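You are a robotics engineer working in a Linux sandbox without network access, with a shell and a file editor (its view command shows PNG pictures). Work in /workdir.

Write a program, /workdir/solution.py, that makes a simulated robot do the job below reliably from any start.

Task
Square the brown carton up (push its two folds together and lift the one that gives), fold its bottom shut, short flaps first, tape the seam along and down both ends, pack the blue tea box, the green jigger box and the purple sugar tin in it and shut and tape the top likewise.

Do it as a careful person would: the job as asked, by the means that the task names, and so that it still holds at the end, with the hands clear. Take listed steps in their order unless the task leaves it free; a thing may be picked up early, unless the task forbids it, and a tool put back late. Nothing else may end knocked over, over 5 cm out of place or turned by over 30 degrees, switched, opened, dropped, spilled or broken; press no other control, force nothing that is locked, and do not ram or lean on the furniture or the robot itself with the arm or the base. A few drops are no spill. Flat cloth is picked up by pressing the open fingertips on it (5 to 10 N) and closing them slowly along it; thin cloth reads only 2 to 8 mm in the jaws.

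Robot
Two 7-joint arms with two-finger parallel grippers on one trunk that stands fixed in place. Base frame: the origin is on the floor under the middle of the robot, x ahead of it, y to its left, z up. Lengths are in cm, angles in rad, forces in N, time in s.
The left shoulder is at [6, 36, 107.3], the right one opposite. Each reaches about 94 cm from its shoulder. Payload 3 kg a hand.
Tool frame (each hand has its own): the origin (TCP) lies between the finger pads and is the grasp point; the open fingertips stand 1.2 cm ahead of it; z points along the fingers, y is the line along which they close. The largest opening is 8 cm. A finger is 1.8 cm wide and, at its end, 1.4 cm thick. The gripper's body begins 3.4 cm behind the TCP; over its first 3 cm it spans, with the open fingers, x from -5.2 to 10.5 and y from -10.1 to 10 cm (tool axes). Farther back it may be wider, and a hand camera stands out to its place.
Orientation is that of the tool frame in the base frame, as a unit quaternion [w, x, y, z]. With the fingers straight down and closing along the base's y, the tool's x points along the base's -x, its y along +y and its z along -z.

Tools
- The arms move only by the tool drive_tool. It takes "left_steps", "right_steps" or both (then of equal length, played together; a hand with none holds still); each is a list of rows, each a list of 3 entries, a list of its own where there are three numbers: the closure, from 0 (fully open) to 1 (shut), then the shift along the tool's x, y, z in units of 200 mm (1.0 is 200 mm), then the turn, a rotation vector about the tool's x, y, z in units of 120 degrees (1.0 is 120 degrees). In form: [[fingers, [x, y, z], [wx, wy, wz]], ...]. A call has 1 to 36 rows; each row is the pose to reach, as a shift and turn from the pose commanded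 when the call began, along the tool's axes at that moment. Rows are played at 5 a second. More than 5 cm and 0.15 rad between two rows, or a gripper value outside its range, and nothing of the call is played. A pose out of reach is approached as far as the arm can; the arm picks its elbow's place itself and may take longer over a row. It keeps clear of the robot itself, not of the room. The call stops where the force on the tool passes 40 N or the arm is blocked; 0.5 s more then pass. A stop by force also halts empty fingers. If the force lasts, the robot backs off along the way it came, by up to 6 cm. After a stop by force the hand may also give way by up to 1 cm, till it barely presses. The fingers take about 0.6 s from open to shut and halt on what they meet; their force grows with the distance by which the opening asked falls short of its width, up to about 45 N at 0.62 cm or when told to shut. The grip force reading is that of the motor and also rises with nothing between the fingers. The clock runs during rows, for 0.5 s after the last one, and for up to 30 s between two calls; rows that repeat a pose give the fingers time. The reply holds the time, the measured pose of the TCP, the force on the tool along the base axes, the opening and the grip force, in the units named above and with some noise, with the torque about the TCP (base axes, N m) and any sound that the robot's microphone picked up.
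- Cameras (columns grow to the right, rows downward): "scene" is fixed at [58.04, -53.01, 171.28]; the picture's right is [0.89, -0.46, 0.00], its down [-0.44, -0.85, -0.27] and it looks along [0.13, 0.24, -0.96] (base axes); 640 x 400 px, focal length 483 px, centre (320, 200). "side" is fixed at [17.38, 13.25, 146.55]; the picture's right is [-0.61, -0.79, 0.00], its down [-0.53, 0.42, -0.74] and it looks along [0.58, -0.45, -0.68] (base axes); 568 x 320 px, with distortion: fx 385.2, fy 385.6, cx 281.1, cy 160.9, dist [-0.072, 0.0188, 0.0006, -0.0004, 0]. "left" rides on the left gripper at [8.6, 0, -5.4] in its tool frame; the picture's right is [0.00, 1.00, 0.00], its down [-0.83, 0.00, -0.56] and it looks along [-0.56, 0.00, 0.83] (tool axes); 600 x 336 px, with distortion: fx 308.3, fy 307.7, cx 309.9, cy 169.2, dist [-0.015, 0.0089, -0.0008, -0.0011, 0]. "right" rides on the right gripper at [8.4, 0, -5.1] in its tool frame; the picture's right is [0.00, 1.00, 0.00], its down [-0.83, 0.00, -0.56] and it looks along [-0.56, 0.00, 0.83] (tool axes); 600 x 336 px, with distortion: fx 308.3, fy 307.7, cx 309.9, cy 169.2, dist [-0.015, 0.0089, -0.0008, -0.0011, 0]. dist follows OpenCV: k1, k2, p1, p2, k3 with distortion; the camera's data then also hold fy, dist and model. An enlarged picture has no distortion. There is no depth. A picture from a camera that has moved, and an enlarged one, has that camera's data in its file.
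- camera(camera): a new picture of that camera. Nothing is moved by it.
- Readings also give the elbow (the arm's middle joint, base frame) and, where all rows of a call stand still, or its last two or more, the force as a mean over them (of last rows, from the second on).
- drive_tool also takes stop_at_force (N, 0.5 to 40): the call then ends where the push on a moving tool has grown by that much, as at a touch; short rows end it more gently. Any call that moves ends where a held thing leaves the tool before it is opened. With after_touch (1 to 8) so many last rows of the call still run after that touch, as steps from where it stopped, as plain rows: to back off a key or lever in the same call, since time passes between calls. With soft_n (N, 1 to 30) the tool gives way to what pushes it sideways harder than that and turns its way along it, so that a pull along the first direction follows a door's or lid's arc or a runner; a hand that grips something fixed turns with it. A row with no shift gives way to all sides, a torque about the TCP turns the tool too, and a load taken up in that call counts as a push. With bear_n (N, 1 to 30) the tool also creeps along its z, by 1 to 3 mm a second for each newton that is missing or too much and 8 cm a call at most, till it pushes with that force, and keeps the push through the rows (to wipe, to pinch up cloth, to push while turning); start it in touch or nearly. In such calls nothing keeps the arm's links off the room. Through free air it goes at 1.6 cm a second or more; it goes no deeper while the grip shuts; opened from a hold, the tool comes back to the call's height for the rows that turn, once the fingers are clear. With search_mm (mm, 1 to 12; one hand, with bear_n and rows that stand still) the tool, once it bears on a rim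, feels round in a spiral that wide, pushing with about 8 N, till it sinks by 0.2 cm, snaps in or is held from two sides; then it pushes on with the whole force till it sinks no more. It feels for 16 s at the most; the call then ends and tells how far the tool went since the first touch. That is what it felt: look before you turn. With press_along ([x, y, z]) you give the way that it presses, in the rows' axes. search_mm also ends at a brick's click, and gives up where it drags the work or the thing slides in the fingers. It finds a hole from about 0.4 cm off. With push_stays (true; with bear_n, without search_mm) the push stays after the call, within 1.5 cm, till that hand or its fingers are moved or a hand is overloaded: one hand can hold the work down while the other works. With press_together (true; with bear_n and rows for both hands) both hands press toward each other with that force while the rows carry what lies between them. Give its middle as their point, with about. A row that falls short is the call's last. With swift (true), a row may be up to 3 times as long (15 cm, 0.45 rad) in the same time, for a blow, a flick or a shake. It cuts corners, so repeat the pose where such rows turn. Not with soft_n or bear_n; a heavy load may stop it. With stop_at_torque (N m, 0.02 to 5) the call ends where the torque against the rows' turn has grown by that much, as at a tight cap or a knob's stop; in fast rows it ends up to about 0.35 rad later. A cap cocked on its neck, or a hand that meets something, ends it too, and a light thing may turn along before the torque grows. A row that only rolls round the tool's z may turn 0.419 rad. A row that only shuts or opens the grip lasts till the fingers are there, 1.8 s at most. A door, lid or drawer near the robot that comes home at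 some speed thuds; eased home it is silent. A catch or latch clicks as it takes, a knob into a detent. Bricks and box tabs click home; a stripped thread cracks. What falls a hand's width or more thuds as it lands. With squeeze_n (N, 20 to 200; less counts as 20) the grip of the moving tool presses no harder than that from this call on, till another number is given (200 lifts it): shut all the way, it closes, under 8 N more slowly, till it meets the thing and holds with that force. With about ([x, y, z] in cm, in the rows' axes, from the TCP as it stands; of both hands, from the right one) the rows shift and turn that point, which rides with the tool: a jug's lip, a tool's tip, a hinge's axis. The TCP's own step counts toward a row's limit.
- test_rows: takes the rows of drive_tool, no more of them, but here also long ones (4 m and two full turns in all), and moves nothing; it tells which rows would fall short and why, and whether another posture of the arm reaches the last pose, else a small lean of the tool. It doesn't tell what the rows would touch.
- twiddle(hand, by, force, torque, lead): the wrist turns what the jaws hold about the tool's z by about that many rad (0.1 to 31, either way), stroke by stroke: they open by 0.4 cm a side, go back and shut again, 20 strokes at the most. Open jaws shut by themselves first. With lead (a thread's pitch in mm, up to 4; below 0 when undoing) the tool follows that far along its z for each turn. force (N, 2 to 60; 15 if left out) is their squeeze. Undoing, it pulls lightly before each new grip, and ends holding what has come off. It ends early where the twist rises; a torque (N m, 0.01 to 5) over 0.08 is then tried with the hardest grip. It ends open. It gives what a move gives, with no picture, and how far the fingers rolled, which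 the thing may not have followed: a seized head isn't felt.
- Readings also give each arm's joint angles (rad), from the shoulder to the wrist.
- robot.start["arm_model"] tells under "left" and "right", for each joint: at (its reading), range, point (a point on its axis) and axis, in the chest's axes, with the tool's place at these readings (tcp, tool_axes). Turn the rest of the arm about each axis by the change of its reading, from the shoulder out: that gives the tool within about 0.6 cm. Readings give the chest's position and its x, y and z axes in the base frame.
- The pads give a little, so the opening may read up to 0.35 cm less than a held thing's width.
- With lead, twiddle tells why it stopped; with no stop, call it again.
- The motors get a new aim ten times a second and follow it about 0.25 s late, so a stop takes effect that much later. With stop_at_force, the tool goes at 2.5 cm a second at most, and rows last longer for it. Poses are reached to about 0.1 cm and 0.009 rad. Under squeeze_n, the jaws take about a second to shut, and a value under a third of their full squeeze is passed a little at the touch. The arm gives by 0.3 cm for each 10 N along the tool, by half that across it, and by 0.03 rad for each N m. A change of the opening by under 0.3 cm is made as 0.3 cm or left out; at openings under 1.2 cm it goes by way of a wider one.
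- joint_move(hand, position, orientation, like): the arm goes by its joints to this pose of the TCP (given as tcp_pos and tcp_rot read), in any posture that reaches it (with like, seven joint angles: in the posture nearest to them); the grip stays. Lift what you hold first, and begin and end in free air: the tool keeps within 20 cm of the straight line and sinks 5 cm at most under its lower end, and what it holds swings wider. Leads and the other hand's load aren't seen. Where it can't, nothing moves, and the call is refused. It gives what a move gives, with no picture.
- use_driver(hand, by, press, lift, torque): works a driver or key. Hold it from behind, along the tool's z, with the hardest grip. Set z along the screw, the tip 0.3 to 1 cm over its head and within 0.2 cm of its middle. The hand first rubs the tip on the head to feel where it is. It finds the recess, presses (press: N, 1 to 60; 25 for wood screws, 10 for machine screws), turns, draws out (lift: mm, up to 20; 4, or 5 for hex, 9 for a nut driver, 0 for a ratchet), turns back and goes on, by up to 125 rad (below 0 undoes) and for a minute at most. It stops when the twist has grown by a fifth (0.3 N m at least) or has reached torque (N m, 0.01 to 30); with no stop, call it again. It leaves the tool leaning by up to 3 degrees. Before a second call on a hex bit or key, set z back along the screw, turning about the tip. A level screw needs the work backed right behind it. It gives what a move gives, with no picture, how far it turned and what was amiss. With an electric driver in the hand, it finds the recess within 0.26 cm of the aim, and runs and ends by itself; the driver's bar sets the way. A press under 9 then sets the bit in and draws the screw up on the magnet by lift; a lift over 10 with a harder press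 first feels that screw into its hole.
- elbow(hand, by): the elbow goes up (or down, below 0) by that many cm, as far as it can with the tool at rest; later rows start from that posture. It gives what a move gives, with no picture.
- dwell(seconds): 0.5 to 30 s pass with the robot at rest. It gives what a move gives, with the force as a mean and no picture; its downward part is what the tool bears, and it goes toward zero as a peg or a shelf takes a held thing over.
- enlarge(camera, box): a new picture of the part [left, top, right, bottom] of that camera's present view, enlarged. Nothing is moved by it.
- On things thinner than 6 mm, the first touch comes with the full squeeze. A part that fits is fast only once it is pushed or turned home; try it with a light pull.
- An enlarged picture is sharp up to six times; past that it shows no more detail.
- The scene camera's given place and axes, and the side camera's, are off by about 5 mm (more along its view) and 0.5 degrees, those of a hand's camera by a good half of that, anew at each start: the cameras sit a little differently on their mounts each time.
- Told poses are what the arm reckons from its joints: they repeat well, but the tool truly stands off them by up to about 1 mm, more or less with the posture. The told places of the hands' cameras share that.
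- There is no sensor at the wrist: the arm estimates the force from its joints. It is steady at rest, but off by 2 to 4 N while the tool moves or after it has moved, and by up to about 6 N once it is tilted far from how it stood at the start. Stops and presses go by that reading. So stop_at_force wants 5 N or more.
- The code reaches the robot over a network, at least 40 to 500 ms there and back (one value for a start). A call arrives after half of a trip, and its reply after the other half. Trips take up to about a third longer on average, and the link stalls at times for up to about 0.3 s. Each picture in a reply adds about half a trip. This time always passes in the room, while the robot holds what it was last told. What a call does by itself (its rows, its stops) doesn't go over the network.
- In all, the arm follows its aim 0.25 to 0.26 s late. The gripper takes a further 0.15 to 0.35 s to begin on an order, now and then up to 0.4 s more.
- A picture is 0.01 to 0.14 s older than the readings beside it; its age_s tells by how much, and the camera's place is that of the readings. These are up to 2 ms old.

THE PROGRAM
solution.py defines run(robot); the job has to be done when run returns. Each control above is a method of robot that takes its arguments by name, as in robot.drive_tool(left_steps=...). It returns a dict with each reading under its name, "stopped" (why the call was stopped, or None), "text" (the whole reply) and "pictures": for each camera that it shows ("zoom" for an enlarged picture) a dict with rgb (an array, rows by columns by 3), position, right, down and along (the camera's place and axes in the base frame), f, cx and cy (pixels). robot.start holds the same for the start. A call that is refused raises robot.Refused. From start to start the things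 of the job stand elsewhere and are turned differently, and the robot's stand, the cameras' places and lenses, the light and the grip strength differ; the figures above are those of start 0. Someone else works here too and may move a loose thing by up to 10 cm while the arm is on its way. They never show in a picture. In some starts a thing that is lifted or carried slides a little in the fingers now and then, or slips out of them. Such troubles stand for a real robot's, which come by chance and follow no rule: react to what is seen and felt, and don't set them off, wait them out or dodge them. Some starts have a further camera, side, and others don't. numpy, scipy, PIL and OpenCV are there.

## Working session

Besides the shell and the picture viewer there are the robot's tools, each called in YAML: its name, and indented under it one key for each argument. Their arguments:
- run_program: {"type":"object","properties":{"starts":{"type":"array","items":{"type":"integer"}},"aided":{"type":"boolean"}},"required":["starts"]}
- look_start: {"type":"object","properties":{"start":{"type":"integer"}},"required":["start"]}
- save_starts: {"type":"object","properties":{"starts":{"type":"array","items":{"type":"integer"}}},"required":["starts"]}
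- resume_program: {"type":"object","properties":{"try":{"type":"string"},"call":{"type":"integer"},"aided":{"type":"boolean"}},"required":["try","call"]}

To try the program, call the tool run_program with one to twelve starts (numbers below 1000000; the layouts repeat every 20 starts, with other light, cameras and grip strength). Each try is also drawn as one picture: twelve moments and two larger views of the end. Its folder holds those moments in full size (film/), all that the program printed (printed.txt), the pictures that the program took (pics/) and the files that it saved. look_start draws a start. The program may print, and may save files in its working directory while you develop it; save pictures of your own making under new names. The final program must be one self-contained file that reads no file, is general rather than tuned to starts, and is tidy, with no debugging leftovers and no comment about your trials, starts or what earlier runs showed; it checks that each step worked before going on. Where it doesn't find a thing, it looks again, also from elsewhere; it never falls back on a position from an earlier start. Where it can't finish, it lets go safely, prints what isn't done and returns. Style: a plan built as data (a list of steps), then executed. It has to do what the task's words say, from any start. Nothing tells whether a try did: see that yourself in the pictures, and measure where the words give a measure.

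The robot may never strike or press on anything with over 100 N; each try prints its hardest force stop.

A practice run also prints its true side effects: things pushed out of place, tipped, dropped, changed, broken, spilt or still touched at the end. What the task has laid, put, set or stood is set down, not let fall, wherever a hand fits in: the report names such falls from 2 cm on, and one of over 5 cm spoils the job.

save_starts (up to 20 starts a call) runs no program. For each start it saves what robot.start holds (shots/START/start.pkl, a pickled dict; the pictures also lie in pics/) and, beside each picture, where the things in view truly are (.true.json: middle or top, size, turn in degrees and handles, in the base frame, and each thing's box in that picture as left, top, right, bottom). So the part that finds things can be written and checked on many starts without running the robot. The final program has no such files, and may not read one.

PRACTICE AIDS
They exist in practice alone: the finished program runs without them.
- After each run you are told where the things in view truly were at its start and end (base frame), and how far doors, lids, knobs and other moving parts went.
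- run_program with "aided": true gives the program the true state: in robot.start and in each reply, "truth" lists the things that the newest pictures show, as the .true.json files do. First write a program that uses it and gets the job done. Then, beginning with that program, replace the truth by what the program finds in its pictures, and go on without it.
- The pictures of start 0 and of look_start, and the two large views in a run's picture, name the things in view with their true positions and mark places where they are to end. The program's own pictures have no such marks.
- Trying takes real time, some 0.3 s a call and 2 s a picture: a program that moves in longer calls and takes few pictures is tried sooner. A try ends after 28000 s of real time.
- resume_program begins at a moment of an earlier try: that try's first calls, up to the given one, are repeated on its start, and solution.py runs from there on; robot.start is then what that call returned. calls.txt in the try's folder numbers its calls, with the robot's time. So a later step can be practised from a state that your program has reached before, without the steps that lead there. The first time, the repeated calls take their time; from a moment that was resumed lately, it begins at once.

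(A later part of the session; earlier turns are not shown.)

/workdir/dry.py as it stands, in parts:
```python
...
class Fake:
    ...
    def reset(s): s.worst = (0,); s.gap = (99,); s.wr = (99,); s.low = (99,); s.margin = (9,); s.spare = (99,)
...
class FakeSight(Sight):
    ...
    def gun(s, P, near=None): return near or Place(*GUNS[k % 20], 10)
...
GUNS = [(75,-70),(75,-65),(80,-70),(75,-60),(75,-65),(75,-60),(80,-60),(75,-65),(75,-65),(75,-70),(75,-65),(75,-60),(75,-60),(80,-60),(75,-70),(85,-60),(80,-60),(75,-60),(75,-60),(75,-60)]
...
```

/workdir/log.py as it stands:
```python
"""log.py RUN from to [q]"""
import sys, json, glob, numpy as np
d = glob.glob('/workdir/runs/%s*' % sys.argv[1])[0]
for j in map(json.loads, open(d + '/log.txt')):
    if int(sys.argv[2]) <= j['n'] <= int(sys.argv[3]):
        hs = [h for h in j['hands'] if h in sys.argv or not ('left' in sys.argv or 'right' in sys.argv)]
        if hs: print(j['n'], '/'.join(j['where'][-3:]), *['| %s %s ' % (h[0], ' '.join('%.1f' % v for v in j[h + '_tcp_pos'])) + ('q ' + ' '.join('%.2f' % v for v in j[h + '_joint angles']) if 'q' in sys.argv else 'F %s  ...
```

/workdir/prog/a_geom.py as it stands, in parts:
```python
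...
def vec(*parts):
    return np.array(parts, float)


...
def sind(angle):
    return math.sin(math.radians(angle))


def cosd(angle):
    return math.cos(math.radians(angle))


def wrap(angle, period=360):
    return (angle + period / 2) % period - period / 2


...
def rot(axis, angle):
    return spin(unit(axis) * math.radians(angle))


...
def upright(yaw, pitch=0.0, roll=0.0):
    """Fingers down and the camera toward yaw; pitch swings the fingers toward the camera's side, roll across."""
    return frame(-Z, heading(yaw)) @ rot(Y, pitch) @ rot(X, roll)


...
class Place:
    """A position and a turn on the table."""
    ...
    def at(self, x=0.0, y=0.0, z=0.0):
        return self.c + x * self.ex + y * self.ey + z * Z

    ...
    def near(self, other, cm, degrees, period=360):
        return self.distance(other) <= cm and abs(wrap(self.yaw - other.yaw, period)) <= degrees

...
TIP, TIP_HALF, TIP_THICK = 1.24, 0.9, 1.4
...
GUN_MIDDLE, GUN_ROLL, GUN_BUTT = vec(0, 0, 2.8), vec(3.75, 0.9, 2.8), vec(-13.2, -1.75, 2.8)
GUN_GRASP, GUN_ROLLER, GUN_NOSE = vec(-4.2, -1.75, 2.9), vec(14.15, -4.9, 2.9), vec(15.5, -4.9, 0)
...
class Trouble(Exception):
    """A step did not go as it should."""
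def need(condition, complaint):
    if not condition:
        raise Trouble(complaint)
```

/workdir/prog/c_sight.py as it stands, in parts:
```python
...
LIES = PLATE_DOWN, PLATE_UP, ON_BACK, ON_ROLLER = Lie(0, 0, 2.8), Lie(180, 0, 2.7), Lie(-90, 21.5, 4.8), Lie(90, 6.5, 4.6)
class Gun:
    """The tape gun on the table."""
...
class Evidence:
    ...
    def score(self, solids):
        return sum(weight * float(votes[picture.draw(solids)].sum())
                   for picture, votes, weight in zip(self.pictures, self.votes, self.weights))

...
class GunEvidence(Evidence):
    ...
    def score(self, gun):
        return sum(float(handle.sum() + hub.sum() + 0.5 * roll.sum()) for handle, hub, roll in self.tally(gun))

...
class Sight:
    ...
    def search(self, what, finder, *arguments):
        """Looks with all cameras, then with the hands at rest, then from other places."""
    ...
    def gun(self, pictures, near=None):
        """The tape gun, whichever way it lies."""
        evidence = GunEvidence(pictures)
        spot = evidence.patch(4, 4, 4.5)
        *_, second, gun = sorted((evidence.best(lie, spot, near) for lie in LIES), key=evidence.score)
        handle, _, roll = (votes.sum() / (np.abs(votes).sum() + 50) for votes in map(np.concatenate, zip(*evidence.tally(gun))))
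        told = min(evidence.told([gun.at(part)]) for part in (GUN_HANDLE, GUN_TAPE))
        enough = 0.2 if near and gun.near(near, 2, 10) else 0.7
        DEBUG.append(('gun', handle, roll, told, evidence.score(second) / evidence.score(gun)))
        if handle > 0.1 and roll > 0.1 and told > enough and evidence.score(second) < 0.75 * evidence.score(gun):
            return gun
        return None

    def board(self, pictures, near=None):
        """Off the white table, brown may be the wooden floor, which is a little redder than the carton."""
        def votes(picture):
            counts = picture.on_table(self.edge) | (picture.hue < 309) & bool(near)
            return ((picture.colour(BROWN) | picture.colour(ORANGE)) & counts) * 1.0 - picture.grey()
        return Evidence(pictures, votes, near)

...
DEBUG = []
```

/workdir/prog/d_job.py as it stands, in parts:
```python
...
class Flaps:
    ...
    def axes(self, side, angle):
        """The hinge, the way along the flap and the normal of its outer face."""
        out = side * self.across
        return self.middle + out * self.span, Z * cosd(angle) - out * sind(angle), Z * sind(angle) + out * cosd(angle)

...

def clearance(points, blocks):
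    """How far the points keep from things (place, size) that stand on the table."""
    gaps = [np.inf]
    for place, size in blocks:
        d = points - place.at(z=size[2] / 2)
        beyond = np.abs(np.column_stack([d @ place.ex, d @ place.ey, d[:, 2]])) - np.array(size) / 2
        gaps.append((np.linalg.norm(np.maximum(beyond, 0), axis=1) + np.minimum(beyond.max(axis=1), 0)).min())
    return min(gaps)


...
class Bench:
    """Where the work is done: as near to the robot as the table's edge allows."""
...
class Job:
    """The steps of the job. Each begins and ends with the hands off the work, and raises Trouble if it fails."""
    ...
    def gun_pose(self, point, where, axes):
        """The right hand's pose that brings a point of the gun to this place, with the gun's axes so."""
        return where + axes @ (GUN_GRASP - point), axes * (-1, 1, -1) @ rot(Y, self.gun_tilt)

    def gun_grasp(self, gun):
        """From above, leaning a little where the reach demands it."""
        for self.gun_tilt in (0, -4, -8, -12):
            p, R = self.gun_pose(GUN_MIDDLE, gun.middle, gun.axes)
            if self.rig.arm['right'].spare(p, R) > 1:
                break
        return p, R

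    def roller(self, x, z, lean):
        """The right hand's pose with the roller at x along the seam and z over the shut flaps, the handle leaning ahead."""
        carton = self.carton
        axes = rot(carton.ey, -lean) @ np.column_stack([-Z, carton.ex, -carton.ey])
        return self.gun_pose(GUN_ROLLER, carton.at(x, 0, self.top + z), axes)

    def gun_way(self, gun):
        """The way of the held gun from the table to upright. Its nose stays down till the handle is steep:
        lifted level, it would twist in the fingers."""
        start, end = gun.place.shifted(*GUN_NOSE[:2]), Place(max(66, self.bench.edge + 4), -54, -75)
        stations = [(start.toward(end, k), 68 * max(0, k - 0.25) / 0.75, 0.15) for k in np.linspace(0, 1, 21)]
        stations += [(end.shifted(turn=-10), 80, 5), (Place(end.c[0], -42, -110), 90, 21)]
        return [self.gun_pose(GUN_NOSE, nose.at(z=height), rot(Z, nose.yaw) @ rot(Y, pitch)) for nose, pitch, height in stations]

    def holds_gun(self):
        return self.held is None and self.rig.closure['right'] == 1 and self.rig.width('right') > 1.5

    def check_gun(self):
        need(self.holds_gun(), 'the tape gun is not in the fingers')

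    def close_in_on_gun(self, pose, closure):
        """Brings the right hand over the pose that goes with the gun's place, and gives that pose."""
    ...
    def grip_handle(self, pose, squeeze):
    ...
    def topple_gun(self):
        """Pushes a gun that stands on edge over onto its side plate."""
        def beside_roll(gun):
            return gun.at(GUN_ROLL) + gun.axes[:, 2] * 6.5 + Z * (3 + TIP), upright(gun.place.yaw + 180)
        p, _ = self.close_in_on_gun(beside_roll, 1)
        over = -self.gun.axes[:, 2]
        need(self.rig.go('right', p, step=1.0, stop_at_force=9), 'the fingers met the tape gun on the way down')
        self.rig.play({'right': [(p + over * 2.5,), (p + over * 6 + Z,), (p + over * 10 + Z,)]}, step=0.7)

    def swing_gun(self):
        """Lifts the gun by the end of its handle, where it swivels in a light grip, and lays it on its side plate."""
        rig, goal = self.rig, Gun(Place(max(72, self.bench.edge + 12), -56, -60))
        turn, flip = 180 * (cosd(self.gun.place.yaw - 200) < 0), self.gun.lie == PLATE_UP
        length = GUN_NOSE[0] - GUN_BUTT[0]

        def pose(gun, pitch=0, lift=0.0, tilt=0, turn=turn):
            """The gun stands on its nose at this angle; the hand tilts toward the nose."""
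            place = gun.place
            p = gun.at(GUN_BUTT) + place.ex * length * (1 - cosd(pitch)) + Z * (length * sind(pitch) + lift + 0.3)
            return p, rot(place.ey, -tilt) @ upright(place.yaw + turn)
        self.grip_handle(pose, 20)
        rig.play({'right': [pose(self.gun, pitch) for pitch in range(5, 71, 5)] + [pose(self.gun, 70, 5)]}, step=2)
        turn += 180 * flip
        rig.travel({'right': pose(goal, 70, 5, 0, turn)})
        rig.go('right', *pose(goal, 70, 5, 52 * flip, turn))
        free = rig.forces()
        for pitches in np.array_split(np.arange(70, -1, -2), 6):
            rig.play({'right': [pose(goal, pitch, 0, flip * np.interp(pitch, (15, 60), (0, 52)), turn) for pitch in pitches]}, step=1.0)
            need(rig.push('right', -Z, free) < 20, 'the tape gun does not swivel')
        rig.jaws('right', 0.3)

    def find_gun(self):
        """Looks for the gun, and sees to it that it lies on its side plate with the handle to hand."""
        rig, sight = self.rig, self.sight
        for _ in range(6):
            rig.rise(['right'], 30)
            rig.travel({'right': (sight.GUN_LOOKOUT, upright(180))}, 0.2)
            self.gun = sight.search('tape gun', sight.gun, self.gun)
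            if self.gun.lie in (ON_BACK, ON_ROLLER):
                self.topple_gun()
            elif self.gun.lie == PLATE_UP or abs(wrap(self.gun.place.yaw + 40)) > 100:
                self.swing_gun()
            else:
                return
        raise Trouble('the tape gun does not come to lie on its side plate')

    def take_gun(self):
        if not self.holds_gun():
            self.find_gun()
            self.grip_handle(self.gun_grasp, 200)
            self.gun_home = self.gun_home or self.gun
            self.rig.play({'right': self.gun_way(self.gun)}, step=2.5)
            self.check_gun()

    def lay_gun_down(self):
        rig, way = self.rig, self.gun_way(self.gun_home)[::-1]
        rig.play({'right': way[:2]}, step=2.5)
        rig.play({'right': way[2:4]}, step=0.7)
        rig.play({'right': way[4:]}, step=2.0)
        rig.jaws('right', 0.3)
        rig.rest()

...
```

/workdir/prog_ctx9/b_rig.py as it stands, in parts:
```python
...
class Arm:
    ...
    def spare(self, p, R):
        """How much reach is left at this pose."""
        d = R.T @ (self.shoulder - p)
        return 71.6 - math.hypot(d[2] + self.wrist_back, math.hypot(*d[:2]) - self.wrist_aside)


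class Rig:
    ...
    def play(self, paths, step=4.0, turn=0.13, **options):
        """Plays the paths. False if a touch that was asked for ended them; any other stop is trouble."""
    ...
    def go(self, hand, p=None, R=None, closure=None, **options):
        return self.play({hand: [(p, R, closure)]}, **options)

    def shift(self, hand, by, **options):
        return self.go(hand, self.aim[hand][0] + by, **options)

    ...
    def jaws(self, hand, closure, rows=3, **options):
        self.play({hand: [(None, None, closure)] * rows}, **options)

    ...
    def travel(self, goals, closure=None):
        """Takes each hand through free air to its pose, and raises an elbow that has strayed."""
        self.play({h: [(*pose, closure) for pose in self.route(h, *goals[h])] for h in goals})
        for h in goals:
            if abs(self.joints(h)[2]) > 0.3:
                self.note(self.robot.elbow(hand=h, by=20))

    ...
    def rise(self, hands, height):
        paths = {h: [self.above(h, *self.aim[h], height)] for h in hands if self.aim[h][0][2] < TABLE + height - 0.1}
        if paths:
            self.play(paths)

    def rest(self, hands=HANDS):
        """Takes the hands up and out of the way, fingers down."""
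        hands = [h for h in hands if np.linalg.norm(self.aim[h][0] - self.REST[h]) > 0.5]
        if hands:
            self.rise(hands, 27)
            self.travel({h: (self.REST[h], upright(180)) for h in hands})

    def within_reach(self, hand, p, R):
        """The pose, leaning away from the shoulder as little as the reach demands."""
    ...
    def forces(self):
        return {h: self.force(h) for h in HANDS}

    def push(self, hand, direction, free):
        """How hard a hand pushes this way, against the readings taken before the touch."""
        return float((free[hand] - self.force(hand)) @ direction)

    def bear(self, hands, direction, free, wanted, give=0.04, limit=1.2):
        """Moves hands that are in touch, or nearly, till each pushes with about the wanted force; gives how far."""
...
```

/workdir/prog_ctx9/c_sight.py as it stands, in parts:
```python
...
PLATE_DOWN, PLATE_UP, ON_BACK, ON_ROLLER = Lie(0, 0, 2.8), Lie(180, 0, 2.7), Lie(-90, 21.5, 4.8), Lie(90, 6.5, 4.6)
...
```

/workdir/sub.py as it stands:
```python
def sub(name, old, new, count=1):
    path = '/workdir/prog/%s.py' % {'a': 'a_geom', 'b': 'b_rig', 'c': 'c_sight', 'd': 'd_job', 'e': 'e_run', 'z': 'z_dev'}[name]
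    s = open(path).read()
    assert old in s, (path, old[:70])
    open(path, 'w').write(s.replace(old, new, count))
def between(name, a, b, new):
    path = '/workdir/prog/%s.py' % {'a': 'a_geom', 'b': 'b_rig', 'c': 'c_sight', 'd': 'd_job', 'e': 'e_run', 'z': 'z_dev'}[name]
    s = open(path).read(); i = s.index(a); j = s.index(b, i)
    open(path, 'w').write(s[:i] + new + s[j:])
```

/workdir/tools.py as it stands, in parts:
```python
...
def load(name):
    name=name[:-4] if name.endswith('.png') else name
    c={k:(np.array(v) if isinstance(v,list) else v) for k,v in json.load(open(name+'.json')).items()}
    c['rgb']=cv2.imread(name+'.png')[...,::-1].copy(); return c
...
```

```bash
cd /workdir && python3 -c "
from sub import *
sub('c','if handle > 0.25 and','if handle > 0.1 and')" ; cat dry.py
```

```text
"""kinematic dry run: python3 dry.py starts..."""
import sys, pickle, copy, time
import lay
G = {}
for n in ('a_geom', 'b_rig', 'c_sight', 'd_job'): exec(compile(open('/workdir/prog/%s.py' % n).read(), n, 'exec'), G)
globals().update({k: v for k, v in G.items() if not k.startswith('__')})
SOFT = ('fingers', 'press on', 'between', 'tape', 'does not go')
def soft_need(c, msg):
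    if not c and not any(w in msg for w in SOFT): raise Trouble(msg)
G['need'] = soft_need
BOXES = [((-3.2, 3.2), (-10, 10), (-9.5, -3.4)), ((6.7, 10.5), (-2.1, 2.1), (-7.5, -3.4)), ((-6.5, -3.2), (-2.1, 2.1), (-9, -4.5)), ((-4.5, 4.5), (-4.5, 4.5), (-25, -9.5))]
PTS = np.array([(x, y, z) for bx, by, bz in BOXES for x in np.linspace(*bx, 3) for y in np.linspace(*by, 5) for z in np.linspace(*bz, 4)])
def boxdist(P):
    return min(np.linalg.norm(np.maximum(np.abs(P - np.mean(b, 1)) - np.diff(b, axis=1)[:, 0] / 2, 0), axis=1).min() for b in BOXES)
class Fake:
    class Refused(Exception): pass
    def __init__(s, k):
        s.start = pickle.load(open('/workdir/shots/%d/start.pkl' % k, 'rb')); s.r = dict(s.start); s.r['stopped'] = None
        chest = np.array(s.start['chest position']); s.arm = {h: Arm(s.start['arm_model'][h], chest) for h in HANDS}
        s.q = {h: np.array(s.start[h + '_joint angles']) for h in HANDS}; s.cmd = {}
        for h in HANDS:
            w, x, y, z = s.start[h + '_tcp_rot']; s.cmd[h] = (np.array(s.start[h + '_tcp_pos']), Rotation.from_quat([x, y, z, w]).as_matrix())
        s.reset(); s.calls = s.rows = 0
    def reset(s): s.worst = (0,); s.gap = (99,); s.wr = (99,); s.low = (99,); s.margin = (9,); s.spare = (99,)
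    def dwell(s, seconds): return s.r
    def elbow(s, hand, by):
        A = s.arm[hand]; q = s.q[hand]; p, R = s.cmd[hand]; z0 = A.forward(q)[2][3][2]; s.calls += 1
        for _ in range(80):
            now, _, P, ax = A.forward(q); n = np.linalg.svd(np.vstack([np.cross(ax, now - P).T / 30, ax.T]))[2][-1]
            c = [A.solve(p, R, q + d * .04 * n, .03) for d in (1, -1)]; c = [(A.forward(k)[2][3][2] * np.sign(by), k) for k, m in c if m < .1]
            if not c: break
            z, k = max(c, key=lambda a: a[0])
            if z < P[3][2] * np.sign(by) + .005 or abs(P[3][2] - z0) > abs(by): break
            q = k
        s.q[hand] = q; s.r[hand + '_joint angles'] = q.tolist(); s.r[hand + '_elbow'] = A.forward(q)[2][3].tolist(); return s.r
    def drive_tool(s, **kw):
        s.calls += 1; base = dict(s.cmd); hs = [h for h in HANDS if h + '_steps' in kw]
        line = [f.f_lineno for f in frames() if f.f_code.co_filename == 'd_job'][0]
        for i in range(len(kw[hs[0] + '_steps'])):
            s.rows += 1
            for h in hs:
                g, d, w = kw[h + '_steps'][i]; p0, R0 = base[h]
                p, R = p0 + R0 @ np.array(d) * 20, R0 @ spin(np.array(w) * math.radians(120)); s.cmd[h] = (p, R); A = s.arm[h]
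                s.q[h], m = A.solve(p, R, s.q[h], .03)
                if opt.get('rows') == str(i_step[0]): print('       ', h, np.round(p, 1), np.round(s.q[h], 2), round(m, 1), line)
                s.worst = max(s.worst, (round(float(m), 2), h, line, np.round(s.q[h], 2).tolist())); s.spare = min(s.spare, (round(float(A.spare(p, R)), 1), h, line))
                mg = np.minimum(s.q[h] - A.low, A.high - s.q[h]); s.margin = min(s.margin, (round(float(mg.min()), 2), h, 'q%d' % (mg.argmin() + 1), line))
                s.low = min(s.low, (round(float((p + PTS @ R.T)[:, 2].min()) - 74, 1), h, line))
                x, y, z, w = Rotation.from_matrix(R).as_quat()
                s.r.update({h + '_tcp_pos': p.tolist(), h + '_tcp_rot': [w, x, y, z], h + '_joint angles': s.q[h].tolist(), h + '_width': 8 * (1 - g), h + '_elbow': A.forward(s.q[h])[2][3].tolist()})
            (pl, Rl), (pr, Rr) = s.cmd['left'], s.cmd['right']
            s.wr = min(s.wr, (round(float(np.linalg.norm(pl - 21 * Rl[:, 2] - pr + 21 * Rr[:, 2])), 1), line))
            if np.linalg.norm(pl - pr) < 45: s.gap = min(s.gap, (round(float(boxdist((pl + PTS @ Rl.T - pr) @ Rr)), 1), line))
        return s.r
def frames():
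    f = sys._getframe()
    while f: yield f; f = f.f_back
class FakeSight(Sight):
    def look(s, *a): return []
    def item(s, P, name, near=None):
        if near: return near
        t = T[name]; return Place(*t['centre'][:2], 0 if name == TIN else t['yaw'])
    def gun(s, P, near=None): return near or Place(*GUNS[k % 20], 10)
    def flat(s, P, near=None): return near or Place(*T['brown carton']['centre'][:2], T['brown carton']['yaw'])
    def table_edge(s, P): return float(opt.get('edge', EDGE.get(k, 52)))
    def carton(s, P, form, near): return near
    def prefers(s, *a): return 1
    def taped(s, *a): return 1
    def inside(s, P, name, c): s.asked = getattr(s, 'asked', []) + [name]; return 99 * (s.asked.count(name) > 1)
GUNS = [(75,-70),(75,-65),(80,-70),(75,-60),(75,-65),(75,-60),(80,-60),(75,-65),(75,-65),(75,-70),(75,-65),(75,-60),(75,-60),(80,-60),(75,-70),(85,-60),(80,-60),(75,-60),(75,-60),(75,-60)]
EDGE = {15: 62.5, 2: 58, 6: 57.5, 13: 57.5, 16: 57}
G['Sight'] = FakeSight; Job.check_hold = lambda s: None; Job.holds_gun = lambda s: s.rig.closure['right'] == 1 and s.held is None
Job.squeeze = lambda s, free: 33 if s.rig.aim['right'][0][2] < 76 else 0
Rig.bear = lambda s, hands, *a, **k: dict.fromkeys(hands, 0.)
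take0, set0 = Job.take, Job.set_down
def take(s, name, *a, **k):
    g = take0(s, name, *a, **k); 't' in sys.argv and print('     take', name, s.items[name], g.hand, 'turn', g.turn, 'skew', g.skew, 'pitch', g.pitch, 'roll', g.roll, 'back', g.back, end=' '); return g
def set_down(s, place): 't' in sys.argv and print('->', place); set0(s, place)
Job.take, Job.set_down = take, set_down
i_step = [0]
opt = dict(a.split('=') for a in sys.argv[1:] if '=' in a)
if 'top' in opt:
    init0 = Bench.__init__
    def init(s, edge):
        init0(s, edge); v = [float(a) for a in opt['top'].split(',')]; s.packing = Place(s.packing.c[0], v[1] if len(v) > 1 else s.packing.c[1], v[0])
    Bench.__init__ = init
for k in [int(a) for a in sys.argv[1:] if a.isdigit()]:
    T = lay.truth(k); r = Fake(k); job = Job(r); print('START', k)
    for i, (words, action, *args) in enumerate(PLAN[:int(opt.get('last', 99)) + 1]):
        r.reset(); t = time.time(); i_step[0] = i
        if i == 2 and 'skip' in opt: pass
        try: action(job, *args)
        except Trouble as e: print('  TROUBLE', i, words, e); break
        F = lambda t: ' '.join(str(v)[:5] if isinstance(v, str) else str(v) for v in t)
        out = [('miss', r.worst, r.worst[0] > .15), ('gap', r.gap, r.gap[0] < .8), ('wrists', r.wr, r.wr[0] < 21.5), ('low', r.low, r.low[0] < .7 and i != 2), ('margin', r.margin, r.margin[0] < .1), ('spare', r.spare, r.spare[0] < .3)]
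        out = ['%s %s' % (n, F(t)) for n, t, bad in out if bad or 'v' in sys.argv]
        if out: print('  %d %s:' % (i, words[:16]), ' | '.join(out))
        if r.worst[0] > 2: break
    print('  calls', r.calls, 'rows', r.rows)
```

```bash
cd /workdir && python3 - <<'E'
s = open('dry.py').read()
s = s.replace("return near or Place(*GUNS[k % 20], 10)", "return NOW[0] or near or Gun(Place(*GUNS[k % 20], 10))")
s = s.replace("i_step = [0]", "i_step = [0]; NOW = [None]")
s = s.replace("for k in [int(a) for a in sys.argv[1:] if a.isdigit()]:", '''if 'gun' in sys.argv:
    k = 0; n = bad = 0
    t0, s0 = Job.topple_gun, Job.swing_gun
    def topple(s): t0(s); g = s.gun; NOW[0] = Gun(Place(*(g.middle - g.axes[:, 2] * 7)[:2], g.place.yaw))
    def swing(s): s0(s); NOW[0] = Gun(Place(max(72, s.bench.edge + 12), -56, -60))
    Job.topple_gun, Job.swing_gun = topple, swing
    for lie, (x, y), yaw in itertools.product(LIES[:3], ((64, -40), (72, -52), (64, -64), (78, -40)), range(-170, 180, 40)):
        r = Fake(0); job = Job(r); job.bench = Bench(52); job.rig.rest(); r.reset(); NOW[0] = Gun(Place(x, y, yaw), lie); n += 1
        try: job.take_gun(); e = ''
        except Trouble as t: import traceback; e = '%s %s' % (t, [f.name for f in traceback.extract_tb(t.__traceback__)][3:6])
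        if e or r.worst[0] > .3: bad += 1; print(lie.roll, x, y, yaw, e, r.worst if r.worst[0] > .3 else '')
    print(bad, 'of', n)
for k in [int(a) for a in sys.argv[1:] if a.isdigit()]:''')
open('dry.py', 'w').write(s)
E
time python3 dry.py gun; python3 -c "
import pickle;print(pickle.load(open('shots/0/start.pkl','rb'))['arm_model']['right']['range'])"
```

```text
[[-2.86234, 2.86234], [-1.72788, 1.72788], [-2.86234, 2.86234], [0.10472, 3.03687], [-2.86234, 2.86234], [-0.57596, 3.12414], [-3.64774, 2.07694]]Traceback (most recent call last):
  File "/workdir/dry.py", line 94, in <module>
    r = Fake(0); job = Job(r); job.bench = Bench(52); job.rig.rest(); r.reset(); NOW[0] = Gun(Place(x, y, yaw), lie); n += 1
                                                      ~~~~~~~~~~~~^^
  File "b_rig", line 204, in rest
  File "b_rig", line 182, in travel
  File "b_rig", line 122, in play
  File "/workdir/dry.py", line 38, in drive_tool
    line = [f.f_lineno for f in frames() if f.f_code.co_filename == 'd_job'][0]
           ~~~~~~~~~~~~~~~~~~~~~~~~~~~~~~~~~~~~~~~~~~~~~~~~~~~~~~~~~~~~~~~~~^^^
IndexError: list index out of range

real	0m0.511s
user	0m0.530s
sys	0m0.091s
```

```bash
cd /workdir && sed -i 's/job.bench = Bench(52); job.rig.rest();/job.bench = Bench(52); job.clear_hands();/' dry.py && time python3 dry.py gun 2>&1 | cut -c1-200
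```

```text
0 64 -40 -130 the right arm does not reach there ['close_in_on_gun', 'close_in', 'approach'] 
0 72 -52 -130 the right arm does not reach there ['close_in_on_gun', 'close_in', 'approach'] 
0 72 -52 150  (1.09, 'right', 690, [-0.26, 1.52, 0.0, 0.33, -0.0, 1.28, 0.26])
0 78 -40 -170  (4.5, 'right', 690, [-0.0, 1.31, 0.0, 0.7, -0.0, 1.11, -0.17])
0 78 -40 -130 the right arm does not reach there ['close_in_on_gun', 'close_in', 'approach'] 
0 78 -40 150  (4.52, 'right', 690, [-0.11, 1.3, 0.0, 0.73, -0.0, 1.09, 0.42])
180 72 -52 -170  (0.69, 'right', 690, [-0.19, 1.5, 0.0, 0.37, -0.0, 1.26, -0.37])
180 72 -52 150  (18.67, 'right', 720, [-0.03, 1.46, -2.06, 0.13, 1.57, 1.74, 0.9])
180 78 -40 -170  (18.67, 'right', 720, [-0.03, 1.46, -2.06, 0.13, 1.57, 1.74, 0.9])
180 78 -40 -130  (2.52, 'right', 690, [0.06, 1.49, 0.0, 0.39, -0.0, 1.26, -0.81])
180 78 -40 -10  (0.72, 'right', 714, [-0.05, 0.95, 0.01, 0.57, -0.01, 1.62, 0.13])
180 78 -40 150  (3.76, 'right', 690, [-0.15, 1.38, 0.0, 0.58, -0.0, 1.17, 0.38])
-90 64 -40 -170 the right arm does not reach there ['topple', 'topple_gun', 'close_in_on_gun'] 
-90 64 -40 -130 the right arm does not reach there ['topple', 'topple_gun', 'close_in_on_gun'] 
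-90 72 -52 -170 the right arm does not reach there ['topple', 'topple_gun', 'close_in_on_gun'] 
-90 72 -52 -130 the right arm does not reach there ['topple', 'topple_gun', 'close_in_on_gun'] 
-90 72 -52 110  (2.8, 'right', 690, [-0.31, 1.34, 0.0, 0.66, -0.0, 1.13, 0.91])
-90 72 -52 150  (3.58, 'right', 690, [-0.18, 1.49, 0.0, 0.38, -0.0, 1.26, 0.34])
-90 64 -64 -170 the right arm does not reach there ['topple', 'topple_gun', 'close_in_on_gun'] 
-90 78 -40 -170  (4.0, 'right', 690, [0.08, 1.38, 0.0, 0.59, -0.0, 1.16, -0.09])
-90 78 -40 -130 the right arm does not reach there ['topple', 'topple_gun', 'close_in_on_gun'] 
-90 78 -40 70  (4.99, 'right', 714, [-0.02, 0.95, 0.01, 0.59, -0.0, 1.58, -1.24])
-90 78 -40 110  (5.47, 'right', 690, [-0.16, 1.58, 0.0, 0.21, -0.0, 1.32, 1.06])
-90 78 -40 150  (17.82, 'right', 729, [-0.3, 1.2, -1.36, 0.13, 1.58, 2.13, -1.02])
24 of 108
real	0m25.308s
user	0m25.354s
sys	0m0.152s
```

```bash
cd /workdir && python3 - <<'E'
from sub import *
between('d', "        def beside_roll(gun):", "        p, _ = self.close_in_on_gun(beside_roll", '''        def beside_roll(gun):
            p = gun.at(GUN_ROLL) + gun.axes[:, 2] * 6.5 - gun.place.ex * 1.5 + Z * (3 + TIP)
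            return self.rig.within_reach('right', p, upright(195 + np.clip(wrap(gun.place.yaw - 15), -128, 155)))
''')
sub('d', "abs(wrap(self.gun.place.yaw + 40)) > 100", "not -105 < wrap(self.gun.place.yaw) < 60")
E
./build from=068_start8:7 call=255 last=8 'home=[74.88,-65.09,9.8]'; python3 dry.py gun 2>&1 | cut -c1-150
```

```text
resume /workdir/runs/068_start8 call 255
0 72 -52 150  (1.09, 'right', 690, [-0.26, 1.52, 0.0, 0.33, -0.0, 1.28, 0.26])
0 78 -40 -170  (4.5, 'right', 690, [-0.0, 1.31, 0.0, 0.7, -0.0, 1.11, -0.17])
0 78 -40 150  (4.52, 'right', 690, [-0.11, 1.3, 0.0, 0.73, -0.0, 1.09, 0.42])
180 72 -52 -170  (0.69, 'right', 690, [-0.19, 1.5, 0.0, 0.37, -0.0, 1.26, -0.37])
180 72 -52 150  (18.67, 'right', 721, [-0.03, 1.46, -2.06, 0.13, 1.57, 1.74, 0.9])
180 78 -40 -170  (18.67, 'right', 721, [-0.03, 1.46, -2.06, 0.13, 1.57, 1.74, 0.9])
180 78 -40 -130  (2.52, 'right', 690, [0.06, 1.49, 0.0, 0.39, -0.0, 1.26, -0.81])
180 78 -40 -10  (0.72, 'right', 715, [-0.05, 0.95, 0.01, 0.57, -0.01, 1.62, 0.13])
180 78 -40 150  (3.76, 'right', 690, [-0.15, 1.38, 0.0, 0.58, -0.0, 1.17, 0.38])
-90 72 -52 110  (2.8, 'right', 690, [-0.31, 1.34, 0.0, 0.66, -0.0, 1.13, 0.91])
-90 72 -52 150  (3.57, 'right', 690, [-0.18, 1.49, 0.0, 0.38, -0.0, 1.26, 0.34])
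-90 64 -64 -170 the right arm does not reach there ['topple', 'topple_gun', 'close_in_on_gun'] 
-90 78 -40 -170  (4.0, 'right', 690, [0.08, 1.38, 0.0, 0.59, -0.0, 1.16, -0.09])
-90 78 -40 70  (4.99, 'right', 715, [-0.02, 0.95, 0.01, 0.59, -0.0, 1.58, -1.24])
-90 78 -40 110  (5.47, 'right', 690, [-0.16, 1.58, 0.0, 0.21, -0.0, 1.32, 1.06])
-90 78 -40 150  (17.82, 'right', 730, [-0.3, 1.2, -1.36, 0.13, 1.58, 2.13, -1.02])
16 of 108
```

resume_program:
  try: "runs/068_start8"
  call: 255
  aided: true

```text
start 8: the program ran to its end; ended at 536 s after 119 calls; force stops 0; side effects: none; picture: runs/070_start8/film.png
truly, at the start (base frame, cm): brown carton middle [76.7, -31.5, 74.2], turned -109.0 degrees; blue tea box middle [60.1, 6.9, 76.1], turned 59.0 degrees; brown carton inside top [72.5, -30.0, 80.8], turned -109.0 degrees; green jigger box middle [87.5, 4.1, 76.1], turned -60.0 degrees; purple sugar tin middle [73.9, -13.9, 76.0], turned 5.0 degrees; brown carton back bottom flap middle [64.5, -41.0, 75.0], turned to 0.0 degrees (shut 90.0, open 0.0); brown carton right bottom flap middle [63.9, -43.9, 74.4], turned to -0.0 degrees (shut 90.0, open 0.0); brown carton right wall middle [71.5, -46.6, 74.4], turned to 2.0 degrees (shut 90.0, open 0.0); brown carton back wall middle [72.5, -43.7, 75.0], turned to 178.0 degrees (shut 90.0, open 0.0); brown carton front bottom flap middle [68.8, -28.7, 74.2], turned to 0.0 degrees (shut 90.0, open 0.0); brown carton left bottom flap middle [70.2, -26.0, 74.8], turned to 0.0 degrees (shut 90.0, open 0.0); brown carton back top flap middle [80.4, -46.5, 75.0], turned to 0.0 degrees (shut 90.0, open 0.0); brown carton left wall middle [77.7, -28.6, 74.8], turned to 2.0 degrees (shut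 90.0, open 0.0); teal tape gun middle [75.0, -65.1, 76.9], turned 10.0 degrees
truly, at the end (base frame, cm): brown carton middle [64.3, -15.4, 85.6], turned -20.0 degrees; blue tea box middle [59.9, 25.1, 76.1], turned 90.0 degrees; brown carton inside top [66.6, -9.1, 90.1], turned -20.0 degrees; green jigger box middle [69.9, 25.4, 76.1], turned 90.0 degrees; purple sugar tin middle [79.9, 24.8, 76.0], turned -26.0 degrees; brown carton front bottom flap middle [65.2, -12.9, 92.7], turned to 52.7 degrees (shut 90.0, open 0.0); brown carton left wall middle [57.8, -5.8, 85.6], turned to 87.0 degrees (shut 90.0, open 0.0); brown carton left bottom flap middle [60.9, -7.2, 90.2], turned to 91.9 degrees (shut 90.0, open 0.0); teal tape gun middle [77.0, -54.3, 76.8], turned -138.0 degrees; brown carton back bottom flap middle [68.6, -5.6, 92.7], turned to 52.7 degrees (shut 90.0, open 0.0)
truly, parts that move: brown carton back bottom flap turns from 90 (shut) to 0 (open) degrees: 0 at the start, 0 to 90.1 on the way, 52.7 at the end; brown carton right bottom flap turns from 90 (shut) to 0 (open) degrees: -0 at the start, -0 to 149.5 on the way, 90.3 at the end; brown carton right wall turns from 90 (shut) to 0 (open) degrees: 2 at the start, 2 to 135 on the way, 87 at the end; brown carton back wall turns from 90 (shut) to 0 (open) degrees: 178 at the start, 45 to 178 on the way, 93 at the end; brown carton front bottom flap turns from 90 (shut) to 0 (open) degrees: 0 at the start, -0.3 to 90.2 on the way, 52.7 at the end; brown carton left bottom flap turns from 90 (shut) to 0 (open) degrees: 0 at the start, 0 to 151.8 on the way, 91.9 at the end; brown carton back top flap turns from 90 (shut) to 0 (open) degrees: 0 at the start, -0.4 to 0.7 on the way, 0.7 at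 the end; brown carton left wall turns from 90 (shut) to 0 (open) degrees: 2 at the start, 2 to 135 on the way, 87 at the end
step 7 call 356 ['swing_gun', 'grip_handle', 'close_in_on_gun', 'close_in']
tape the bottom: the tape gun does not stay where it is seen
step 7 call 363 ['hover', 'go', 'play', 'need']
tape the bottom: an arm fell short of its aim
step 7 call 372 ['hover', 'go', 'play', 'need']
tape the bottom: an arm fell short of its aim
GAVE UP at 7
```

```bash
cd /workdir && cut -c1-170 runs/070_start8/sight.txt | head -30; python3 log.py 070_start8 256 290 q
```

```text
7 tape the bottom (call 255, t=375)
  #260 gun 180 (72.04, -51.72, -130.2 deg) [0.65 0.81 0.96 -0.10] err +0.2 +0.1 -0   2.0s
  #266 gun  None [0.96 0.61 0.53 0.89] true (72.00, -51.90, -131.0 deg) reck +0.0 +0.2 +1  3.0s
  #270 gun  None [0.96 0.59 0.55 0.89] true (72.20, -52.00, -131.0 deg) reck -0.2 +0.3 +1  3.1s
  #276 gun 180 (72.56, -51.83, -131.5 deg) [0.43 0.81 0.96 -0.19] err +0.1 +0.4 -0 reck -0.5 +0.5 +1  2.6s
  #282 gun  None [0.96 0.68 0.55 0.89] true (72.70, -52.20, -132.0 deg) reck -0.1 +0.4 +0  2.9s
  #286 gun  None [0.95 0.64 0.54 0.89] true (72.90, -52.30, -132.0 deg) reck -0.3 +0.5 +0  2.8s
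  #292 gun 180 (73.18, -52.21, -132.8 deg) [0.43 0.80 0.97 -0.19] err -0.0 +0.2 -1 reck -0.6 +0.6 +0  2.6s
  #298 gun  None [0.96 0.65 0.55 0.89] true (73.40, -52.50, -133.0 deg) reck -0.2 +0.3 +0  3.5s
  #302 gun  None [0.95 0.64 0.51 0.90] true (73.60, -52.60, -133.0 deg) reck -0.4 +0.4 +0  3.4s
  #308 gun 180 (73.95, -52.45, -133.0 deg) [0.41 0.82 0.97 -0.18] err +0.0 +0.2 +0 reck -0.7 +0.5 +0  3.0s
  #314 gun  None [0.96 0.61 0.56 0.89] true (74.10, -52.80, -134.0 deg) reck -0.2 +0.3 +1  3.3s
  #318 gun  None [0.96 0.68 0.53 0.89] true (74.30, -52.90, -134.0 deg) reck -0.4 +0.4 +1  3.1s
  #324 gun 180 (74.70, -52.85, -134.2 deg) [0.43 0.88 0.97 -0.13] err +0.2 +0.2 -0 reck -0.6 +0.5 +1  3.1s
  #330 gun  None [0.96 0.69 0.56 0.89] true (74.80, -53.10, -135.0 deg) reck -0.1 +0.3 +1  3.3s
  #334 gun  None [0.96 0.65 0.56 0.89] true (75.00, -53.20, -135.0 deg) reck -0.3 +0.4 +1  3.4s
  #340 gun 180 (75.36, -53.15, -135.2 deg) [0.45 0.87 0.97 -0.15] err +0.2 +0.2 -0 reck -0.5 +0.5 +1  2.9s
  #346 gun  None [0.96 0.59 0.57 0.88] true (75.40, -53.40, -136.0 deg) reck -0.0 +0.3 +1  3.2s
  #350 gun  None [0.96 0.62 0.53 0.89] true (75.60, -53.60, -136.0 deg) reck -0.2 +0.5 +1  3.3s
  #356 gun 180 (76.07, -53.71, -135.5 deg) [0.47 0.89 0.96 -0.11] err +0.3 -0.2 +0 reck -0.4 +0.4 +1  2.8s
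  TROUBLE 356 Trouble('the tape gun does not stay where it is seen') ['tape_seam', 'take_gun', 'find_gun', 'swing_gun', 'grip_handle', 'close_in_on_gun', 'close_in']
  #361 gun 180 (76.06, -53.44, -137.2 deg) [0.63 0.76 0.91 -0.19] err -0.0 +0.4 -1 reck -4.1 +2.1 +6  3.1s
  TROUBLE 363 Trouble('an arm fell short of its aim') ['tape_seam', 'take_gun', 'find_gun', 'swing_gun', 'grip_handle', 'close_in_on_gun', 'close_in', 'approach', 'hover'
  #370 gun 180 (76.81, -53.98, -136.5 deg) [0.70 0.85 0.95 -0.05] err +0.3 -0.1 +0 reck -0.4 +0.5 -0  2.8s
  TROUBLE 372 Trouble('an arm fell short of its aim') ['tape_seam', 'take_gun', 'find_gun', 'swing_gun', 'grip_handle', 'close_in_on_gun', 'close_in', 'approach', 'hover'
256 take_gun/find_gun/travel | r 58.0 -60.0 108.0 q -0.51 0.07 0.08 1.96 -0.01 1.11 -0.42  
261 approach/hover/travel | r 81.9 -42.9 95.9 q -0.26 0.84 0.27 1.11 -0.22 1.22 -0.86  
262 close_in/approach/hover | r 81.9 -42.8 82.9 q -0.25 1.00 0.24 1.16 -0.24 1.01 -0.85  
271 search/rest/rise | r 81.9 -42.9 100.9 q -0.24 0.81 0.26 1.04 -0.19 1.33 -0.87  
272 search/rest/travel | r 44.0 -46.0 106.0 q -0.42 -0.47 0.16 2.56 0.08 1.04 -0.32  
277 approach/hover/travel | r 82.7 -43.2 95.9 q -0.20 0.87 0.19 1.04 -0.15 1.25 -0.87  
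278 close_in/approach/hover | r 82.6 -43.2 82.9 q -0.20 1.03 0.17 1.10 -0.17 1.03 -0.86  
287 search/rest/rise | r 82.6 -43.2 100.9 q -0.19 0.84 0.18 0.96 -0.14 1.35 -0.88  
288 search/rest/travel | r 44.2 -46.0 106.1 q -0.35 -0.46 0.09 2.56 0.04 1.04 -0.29  
```

```bash
cd /workdir && python3 - <<'E'
from sub import *
between('c', "        enough = 0.2 if near and gun.near(near, 2, 10) else 0.7", "    def board(", '''        DEBUG.append(('gun', handle, roll, told, evidence.score(second) / evidence.score(gun)))
        expected = near and gun.near(near, 2, 10) and told > 0.2
        plain = told > 0.7 and evidence.score(second) < 0.75 * evidence.score(gun)
        return gun if handle > 0.1 and roll > 0.1 and (expected or plain) else None

''')
between('d', "    def gun_grasp(self, gun):", "    def roller(", '''    def gun_grasp(self, gun):
        """From above, leaning a little where the reach demands it, be it there or at the gun's own place."""
        for self.gun_tilt in (0, -4, -8, -12):
            poses = [self.gun_pose(GUN_MIDDLE, g.middle, g.axes) for g in (gun, self.gun_home)]
            if all(self.rig.arm['right'].spare(*pose) > 1 for pose in poses):
                break
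        return poses[0]

''')
between('d', "    def swing_gun(self):", "    def lay_gun_down(", '''    def pull_gun(self):
        """Draws a gun that lies too far off nearer, under the fingertips."""
        rig = self.rig
        p, _ = self.close_in_on_gun(lambda gun: rig.within_reach('right', gun.at(GUN_ROLL) + Z * (2.8 + TIP), upright(180)), 0.7)
        rig.go('right', p + Z * 1.5)
        free = rig.forces()
        rig.go('right', p, step=0.25)
        rig.bear(['right'], -Z, free, 10)
        rig.go('right', vec(max(64, self.bench.edge + 5), -48, rig.aim['right'][0][2]), step=1.0)

    def swing_gun(self):
        """Lifts the gun by the end of its handle, where it swivels in a light grip, and lays it on its side plate."""
        rig, goal = self.rig, Gun(Place(max(72, self.bench.edge + 10), -56, -60))
        turn, flip = 180 * (cosd(self.gun.place.yaw - 200) < 0), self.gun.lie == PLATE_UP
        self.grip_handle(lambda gun: by_butt(gun, turn), 20)
        rig.play({'right': [by_butt(self.gun, turn, pitch) for pitch in range(5, 71, 5)]}, step=2)
        rig.shift('right', Z * 5)
        turn += 180 * flip
        rig.travel({'right': by_butt(goal, turn, 70, 5)})
        rig.go('right', *by_butt(goal, turn, 70, 5, 52 * flip))
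        free = rig.forces()
        for pitches in np.array_split(np.arange(70, -1, -2), 6):
            rig.play({'right': [by_butt(goal, turn, a, 0, flip * np.interp(a, (15, 60), (0, 52))) for a in pitches]}, step=1.0)
            need(rig.push('right', -Z, free) < 20, 'the tape gun does not swivel')
        rig.jaws('right', 0.3)

    def find_gun(self):
        """Looks for the gun, and sees to it that it lies on its side plate with the handle to hand."""
        rig, sight = self.rig, self.sight
        for _ in range(6):
            rig.rise(['right'], 30)
            rig.travel({'right': (sight.GUN_LOOKOUT, upright(180))}, 0.2)
            gun = self.gun = sight.search('tape gun', sight.gun, self.gun)
            self.gun_home = self.gun_home or gun
            handy = gun.lie == PLATE_DOWN and -105 < wrap(gun.place.yaw) < 60
            if gun.lie in (ON_BACK, ON_ROLLER):
                self.topple_gun()
            elif rig.arm['right'].spare(*(self.gun_grasp(gun) if handy else by_butt(gun))) < 0.5:
                self.pull_gun()
            elif not handy:
                self.swing_gun()
            else:
                return
        raise Trouble('the tape gun does not come to lie on its side plate')

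    def take_gun(self):
        if not self.holds_gun():
            self.find_gun()
            self.grip_handle(self.gun_grasp, 200)
            self.rig.play({'right': self.gun_way(self.gun)}, step=2.5)
            self.check_gun()

''')
sub('d', "def clearance(points, blocks):", '''def by_butt(gun, turn=0, pitch=0, lift=0.0, tilt=0):
    """A hand on the end of the tape gun's handle, which is raised about the nose by the pitch.
    The hand is turned against the gun, and tilts toward its nose."""
    place, length = gun.place, GUN_NOSE[0] - GUN_BUTT[0]
    p = gun.at(GUN_BUTT) + place.ex * length * (1 - cosd(pitch)) + Z * (length * sind(pitch) + lift + 0.3)
    return p, rot(place.ey, -tilt) @ upright(place.yaw + turn)


def clearance(points, blocks):''')
E
./build from=068_start8:7 call=255 last=8 'home=[74.88,-65.09,9.8]'; python3 dry.py 15 2 last=8 | cut -c1-200
```

```text
resume /workdir/runs/068_start8 call 255
START 15
  calls 169 rows 1418
START 2
  calls 163 rows 1341
```

resume_program:
  try: "runs/068_start8"
  call: 255
  aided: true

```text
start 8: the program ran to its end; ended at 554 s after 89 calls; force stops 0; side effects: none; picture: runs/071_start8/film.png
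truly, at the start (base frame, cm): brown carton middle [76.7, -31.5, 74.2], turned -109.0 degrees; blue tea box middle [60.1, 6.9, 76.1], turned 59.0 degrees; brown carton inside top [72.5, -30.0, 80.8], turned -109.0 degrees; green jigger box middle [87.5, 4.1, 76.1], turned -60.0 degrees; purple sugar tin middle [73.9, -13.9, 76.0], turned 5.0 degrees; brown carton back bottom flap middle [64.5, -41.0, 75.0], turned to 0.0 degrees (shut 90.0, open 0.0); brown carton right bottom flap middle [63.9, -43.9, 74.4], turned to -0.0 degrees (shut 90.0, open 0.0); brown carton right wall middle [71.5, -46.6, 74.4], turned to 2.0 degrees (shut 90.0, open 0.0); brown carton back wall middle [72.5, -43.7, 75.0], turned to 178.0 degrees (shut 90.0, open 0.0); brown carton front bottom flap middle [68.8, -28.7, 74.2], turned to 0.0 degrees (shut 90.0, open 0.0); brown carton left bottom flap middle [70.2, -26.0, 74.8], turned to 0.0 degrees (shut 90.0, open 0.0); brown carton back top flap middle [80.4, -46.5, 75.0], turned to 0.0 degrees (shut 90.0, open 0.0); brown carton left wall middle [77.7, -28.6, 74.8], turned to 2.0 degrees (shut 90.0, open 0.0); teal tape gun middle [75.0, -65.1, 76.9], turned 10.0 degrees
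truly, at the end (base frame, cm): brown carton middle [64.5, -15.4, 85.6], turned -20.0 degrees; blue tea box middle [59.9, 25.1, 76.1], turned 90.0 degrees; brown carton inside top [66.7, -9.1, 90.1], turned -20.0 degrees; green jigger box middle [69.9, 25.4, 76.1], turned 90.0 degrees; purple sugar tin middle [79.9, 24.8, 76.0], turned -26.0 degrees; brown carton front bottom flap middle [65.6, -12.3, 90.7], turned to 90.4 degrees (shut 90.0, open 0.0); brown carton left wall middle [57.9, -6.0, 85.6], turned to 87.1 degrees (shut 90.0, open 0.0); brown carton left bottom flap middle [61.0, -7.2, 90.2], turned to 91.8 degrees (shut 90.0, open 0.0)
truly, parts that move: brown carton back bottom flap turns from 90 (shut) to 0 (open) degrees: 0 at the start, 0 to 90.4 on the way, 90.4 at the end; brown carton right bottom flap turns from 90 (shut) to 0 (open) degrees: -0 at the start, -0 to 90.3 on the way, 90.3 at the end; brown carton right wall turns from 90 (shut) to 0 (open) degrees: 2 at the start, 2 to 87.1 on the way, 87.1 at the end; brown carton back wall turns from 90 (shut) to 0 (open) degrees: 178 at the start, 92.9 to 178 on the way, 92.9 at the end; brown carton front bottom flap turns from 90 (shut) to 0 (open) degrees: 0 at the start, 0 to 90.4 on the way, 90.4 at the end; brown carton left bottom flap turns from 90 (shut) to 0 (open) degrees: 0 at the start, 0 to 91.9 on the way, 91.8 at the end; brown carton back top flap turns from 90 (shut) to 0 (open) degrees: 0 at the start, 0 to 0.9 on the way, 0.7 at the end; brown carton left wall turns from 90 (shut) to 0 (open) degrees: 2 at the start, 2 to 87.1 on the way, 87.1 at the end
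```

```bash
cd /workdir && cut -c1-150 runs/071_start8/sight.txt | head -30; python3 log.py 071_start8 266 286
```

```text
7 tape the bottom (call 255, t=375)
  #260 gun 180 (72.04, -51.72, -130.5 deg) [0.63 0.80 0.96 -0.11] err +0.2 +0.1 -0   2.1s
  #266 gun 180 (71.48, -52.51, -130.8 deg) [0.96 0.57 0.55 0.89] err -0.6 -0.5 +0 reck -0.1 +0.3 +0  2.8s
  #286 gun 0 (71.94, -56.87, -60.0 deg) [0.89 0.82 0.95 0.40] err +0.0 +0.0 +0 reck -0.4 +4.4 -71  3.1s
  #292 gun 0 (71.98, -56.56, -60.2 deg) [0.99 0.88 0.50 0.43] err +0.1 +0.3 -0 reck +0.0 +0.0 +0  2.8s
  #302 carton  (66.72, -9.05, -20.8 deg) [0.96 0.83] err +0.1 +0.1 -1 reck +0.1 +0.0 -1 bbf=53 btf=1 bw=93 fbf=53 ftf=1 lbf=92 ltf=0 lw=87 rbf=90 rtf=
  #336 carton  (66.86, -8.98, -20.7 deg) [0.97 0.97] err +0.1 +0.2 -1 reck -0.1 +0.1 -1 fbf=90 lbf=92 lw=87 0.2s
  #340 taped   [1.00 0.17 0.00 0.14]    0.0s
8 put the tape gun back (call 340, t=552)
  #344 gun 0 (75.44, -65.29, 8.5 deg) [0.87 0.83 0.96 0.51]    2.4s
267 find_gun/swing_gun/grip_handle | r 81.4 -43.8 81.5 F -1 -0 1 w5.60  
268 find_gun/swing_gun/grip_handle | r 81.4 -43.8 77.0 F 0 0 1 w5.60  
269 swing_gun/grip_handle/jaws | r 81.5 -43.8 77.0 F 1 -1 1 w2.21  
270 take_gun/find_gun/swing_gun | r 69.1 -58.0 103.9 F 1 -0 -3 w2.21  
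271 find_gun/swing_gun/shift | r 69.2 -58.0 108.9 F 0 -1 -5 w2.21  
272 find_gun/swing_gun/travel | r 73.4 -61.8 109.1 F 0 -0 -3 w2.21  
273 take_gun/find_gun/swing_gun | r 73.3 -61.9 109.0 F -1 2 -3 w2.21  
274 take_gun/find_gun/swing_gun | r 71.1 -57.9 102.3 F 0 1 4 w2.21  
275 take_gun/find_gun/swing_gun | r 68.6 -53.7 98.7 F 0 1 3 w2.21  
276 take_gun/find_gun/swing_gun | r 66.6 -50.2 94.0 F 1 1 0 w2.21  
277 take_gun/find_gun/swing_gun | r 65.1 -47.6 88.8 F -2 -3 -1 w2.21  
278 take_gun/find_gun/swing_gun | r 64.2 -46.1 83.0 F -1 0 -1 w2.21  
279 take_gun/find_gun/swing_gun | r 63.9 -45.5 77.2 F 0 -0 -1 w2.21  
280 find_gun/swing_gun/jaws | r 63.9 -45.6 77.1 F 0 -0 0 w5.60  
281 take_gun/find_gun/rise | r 63.9 -45.5 104.0 F -0 0 1 w5.60  
282 take_gun/find_gun/travel | r 58.0 -60.0 108.0 F -0 0 0 w6.40  
```

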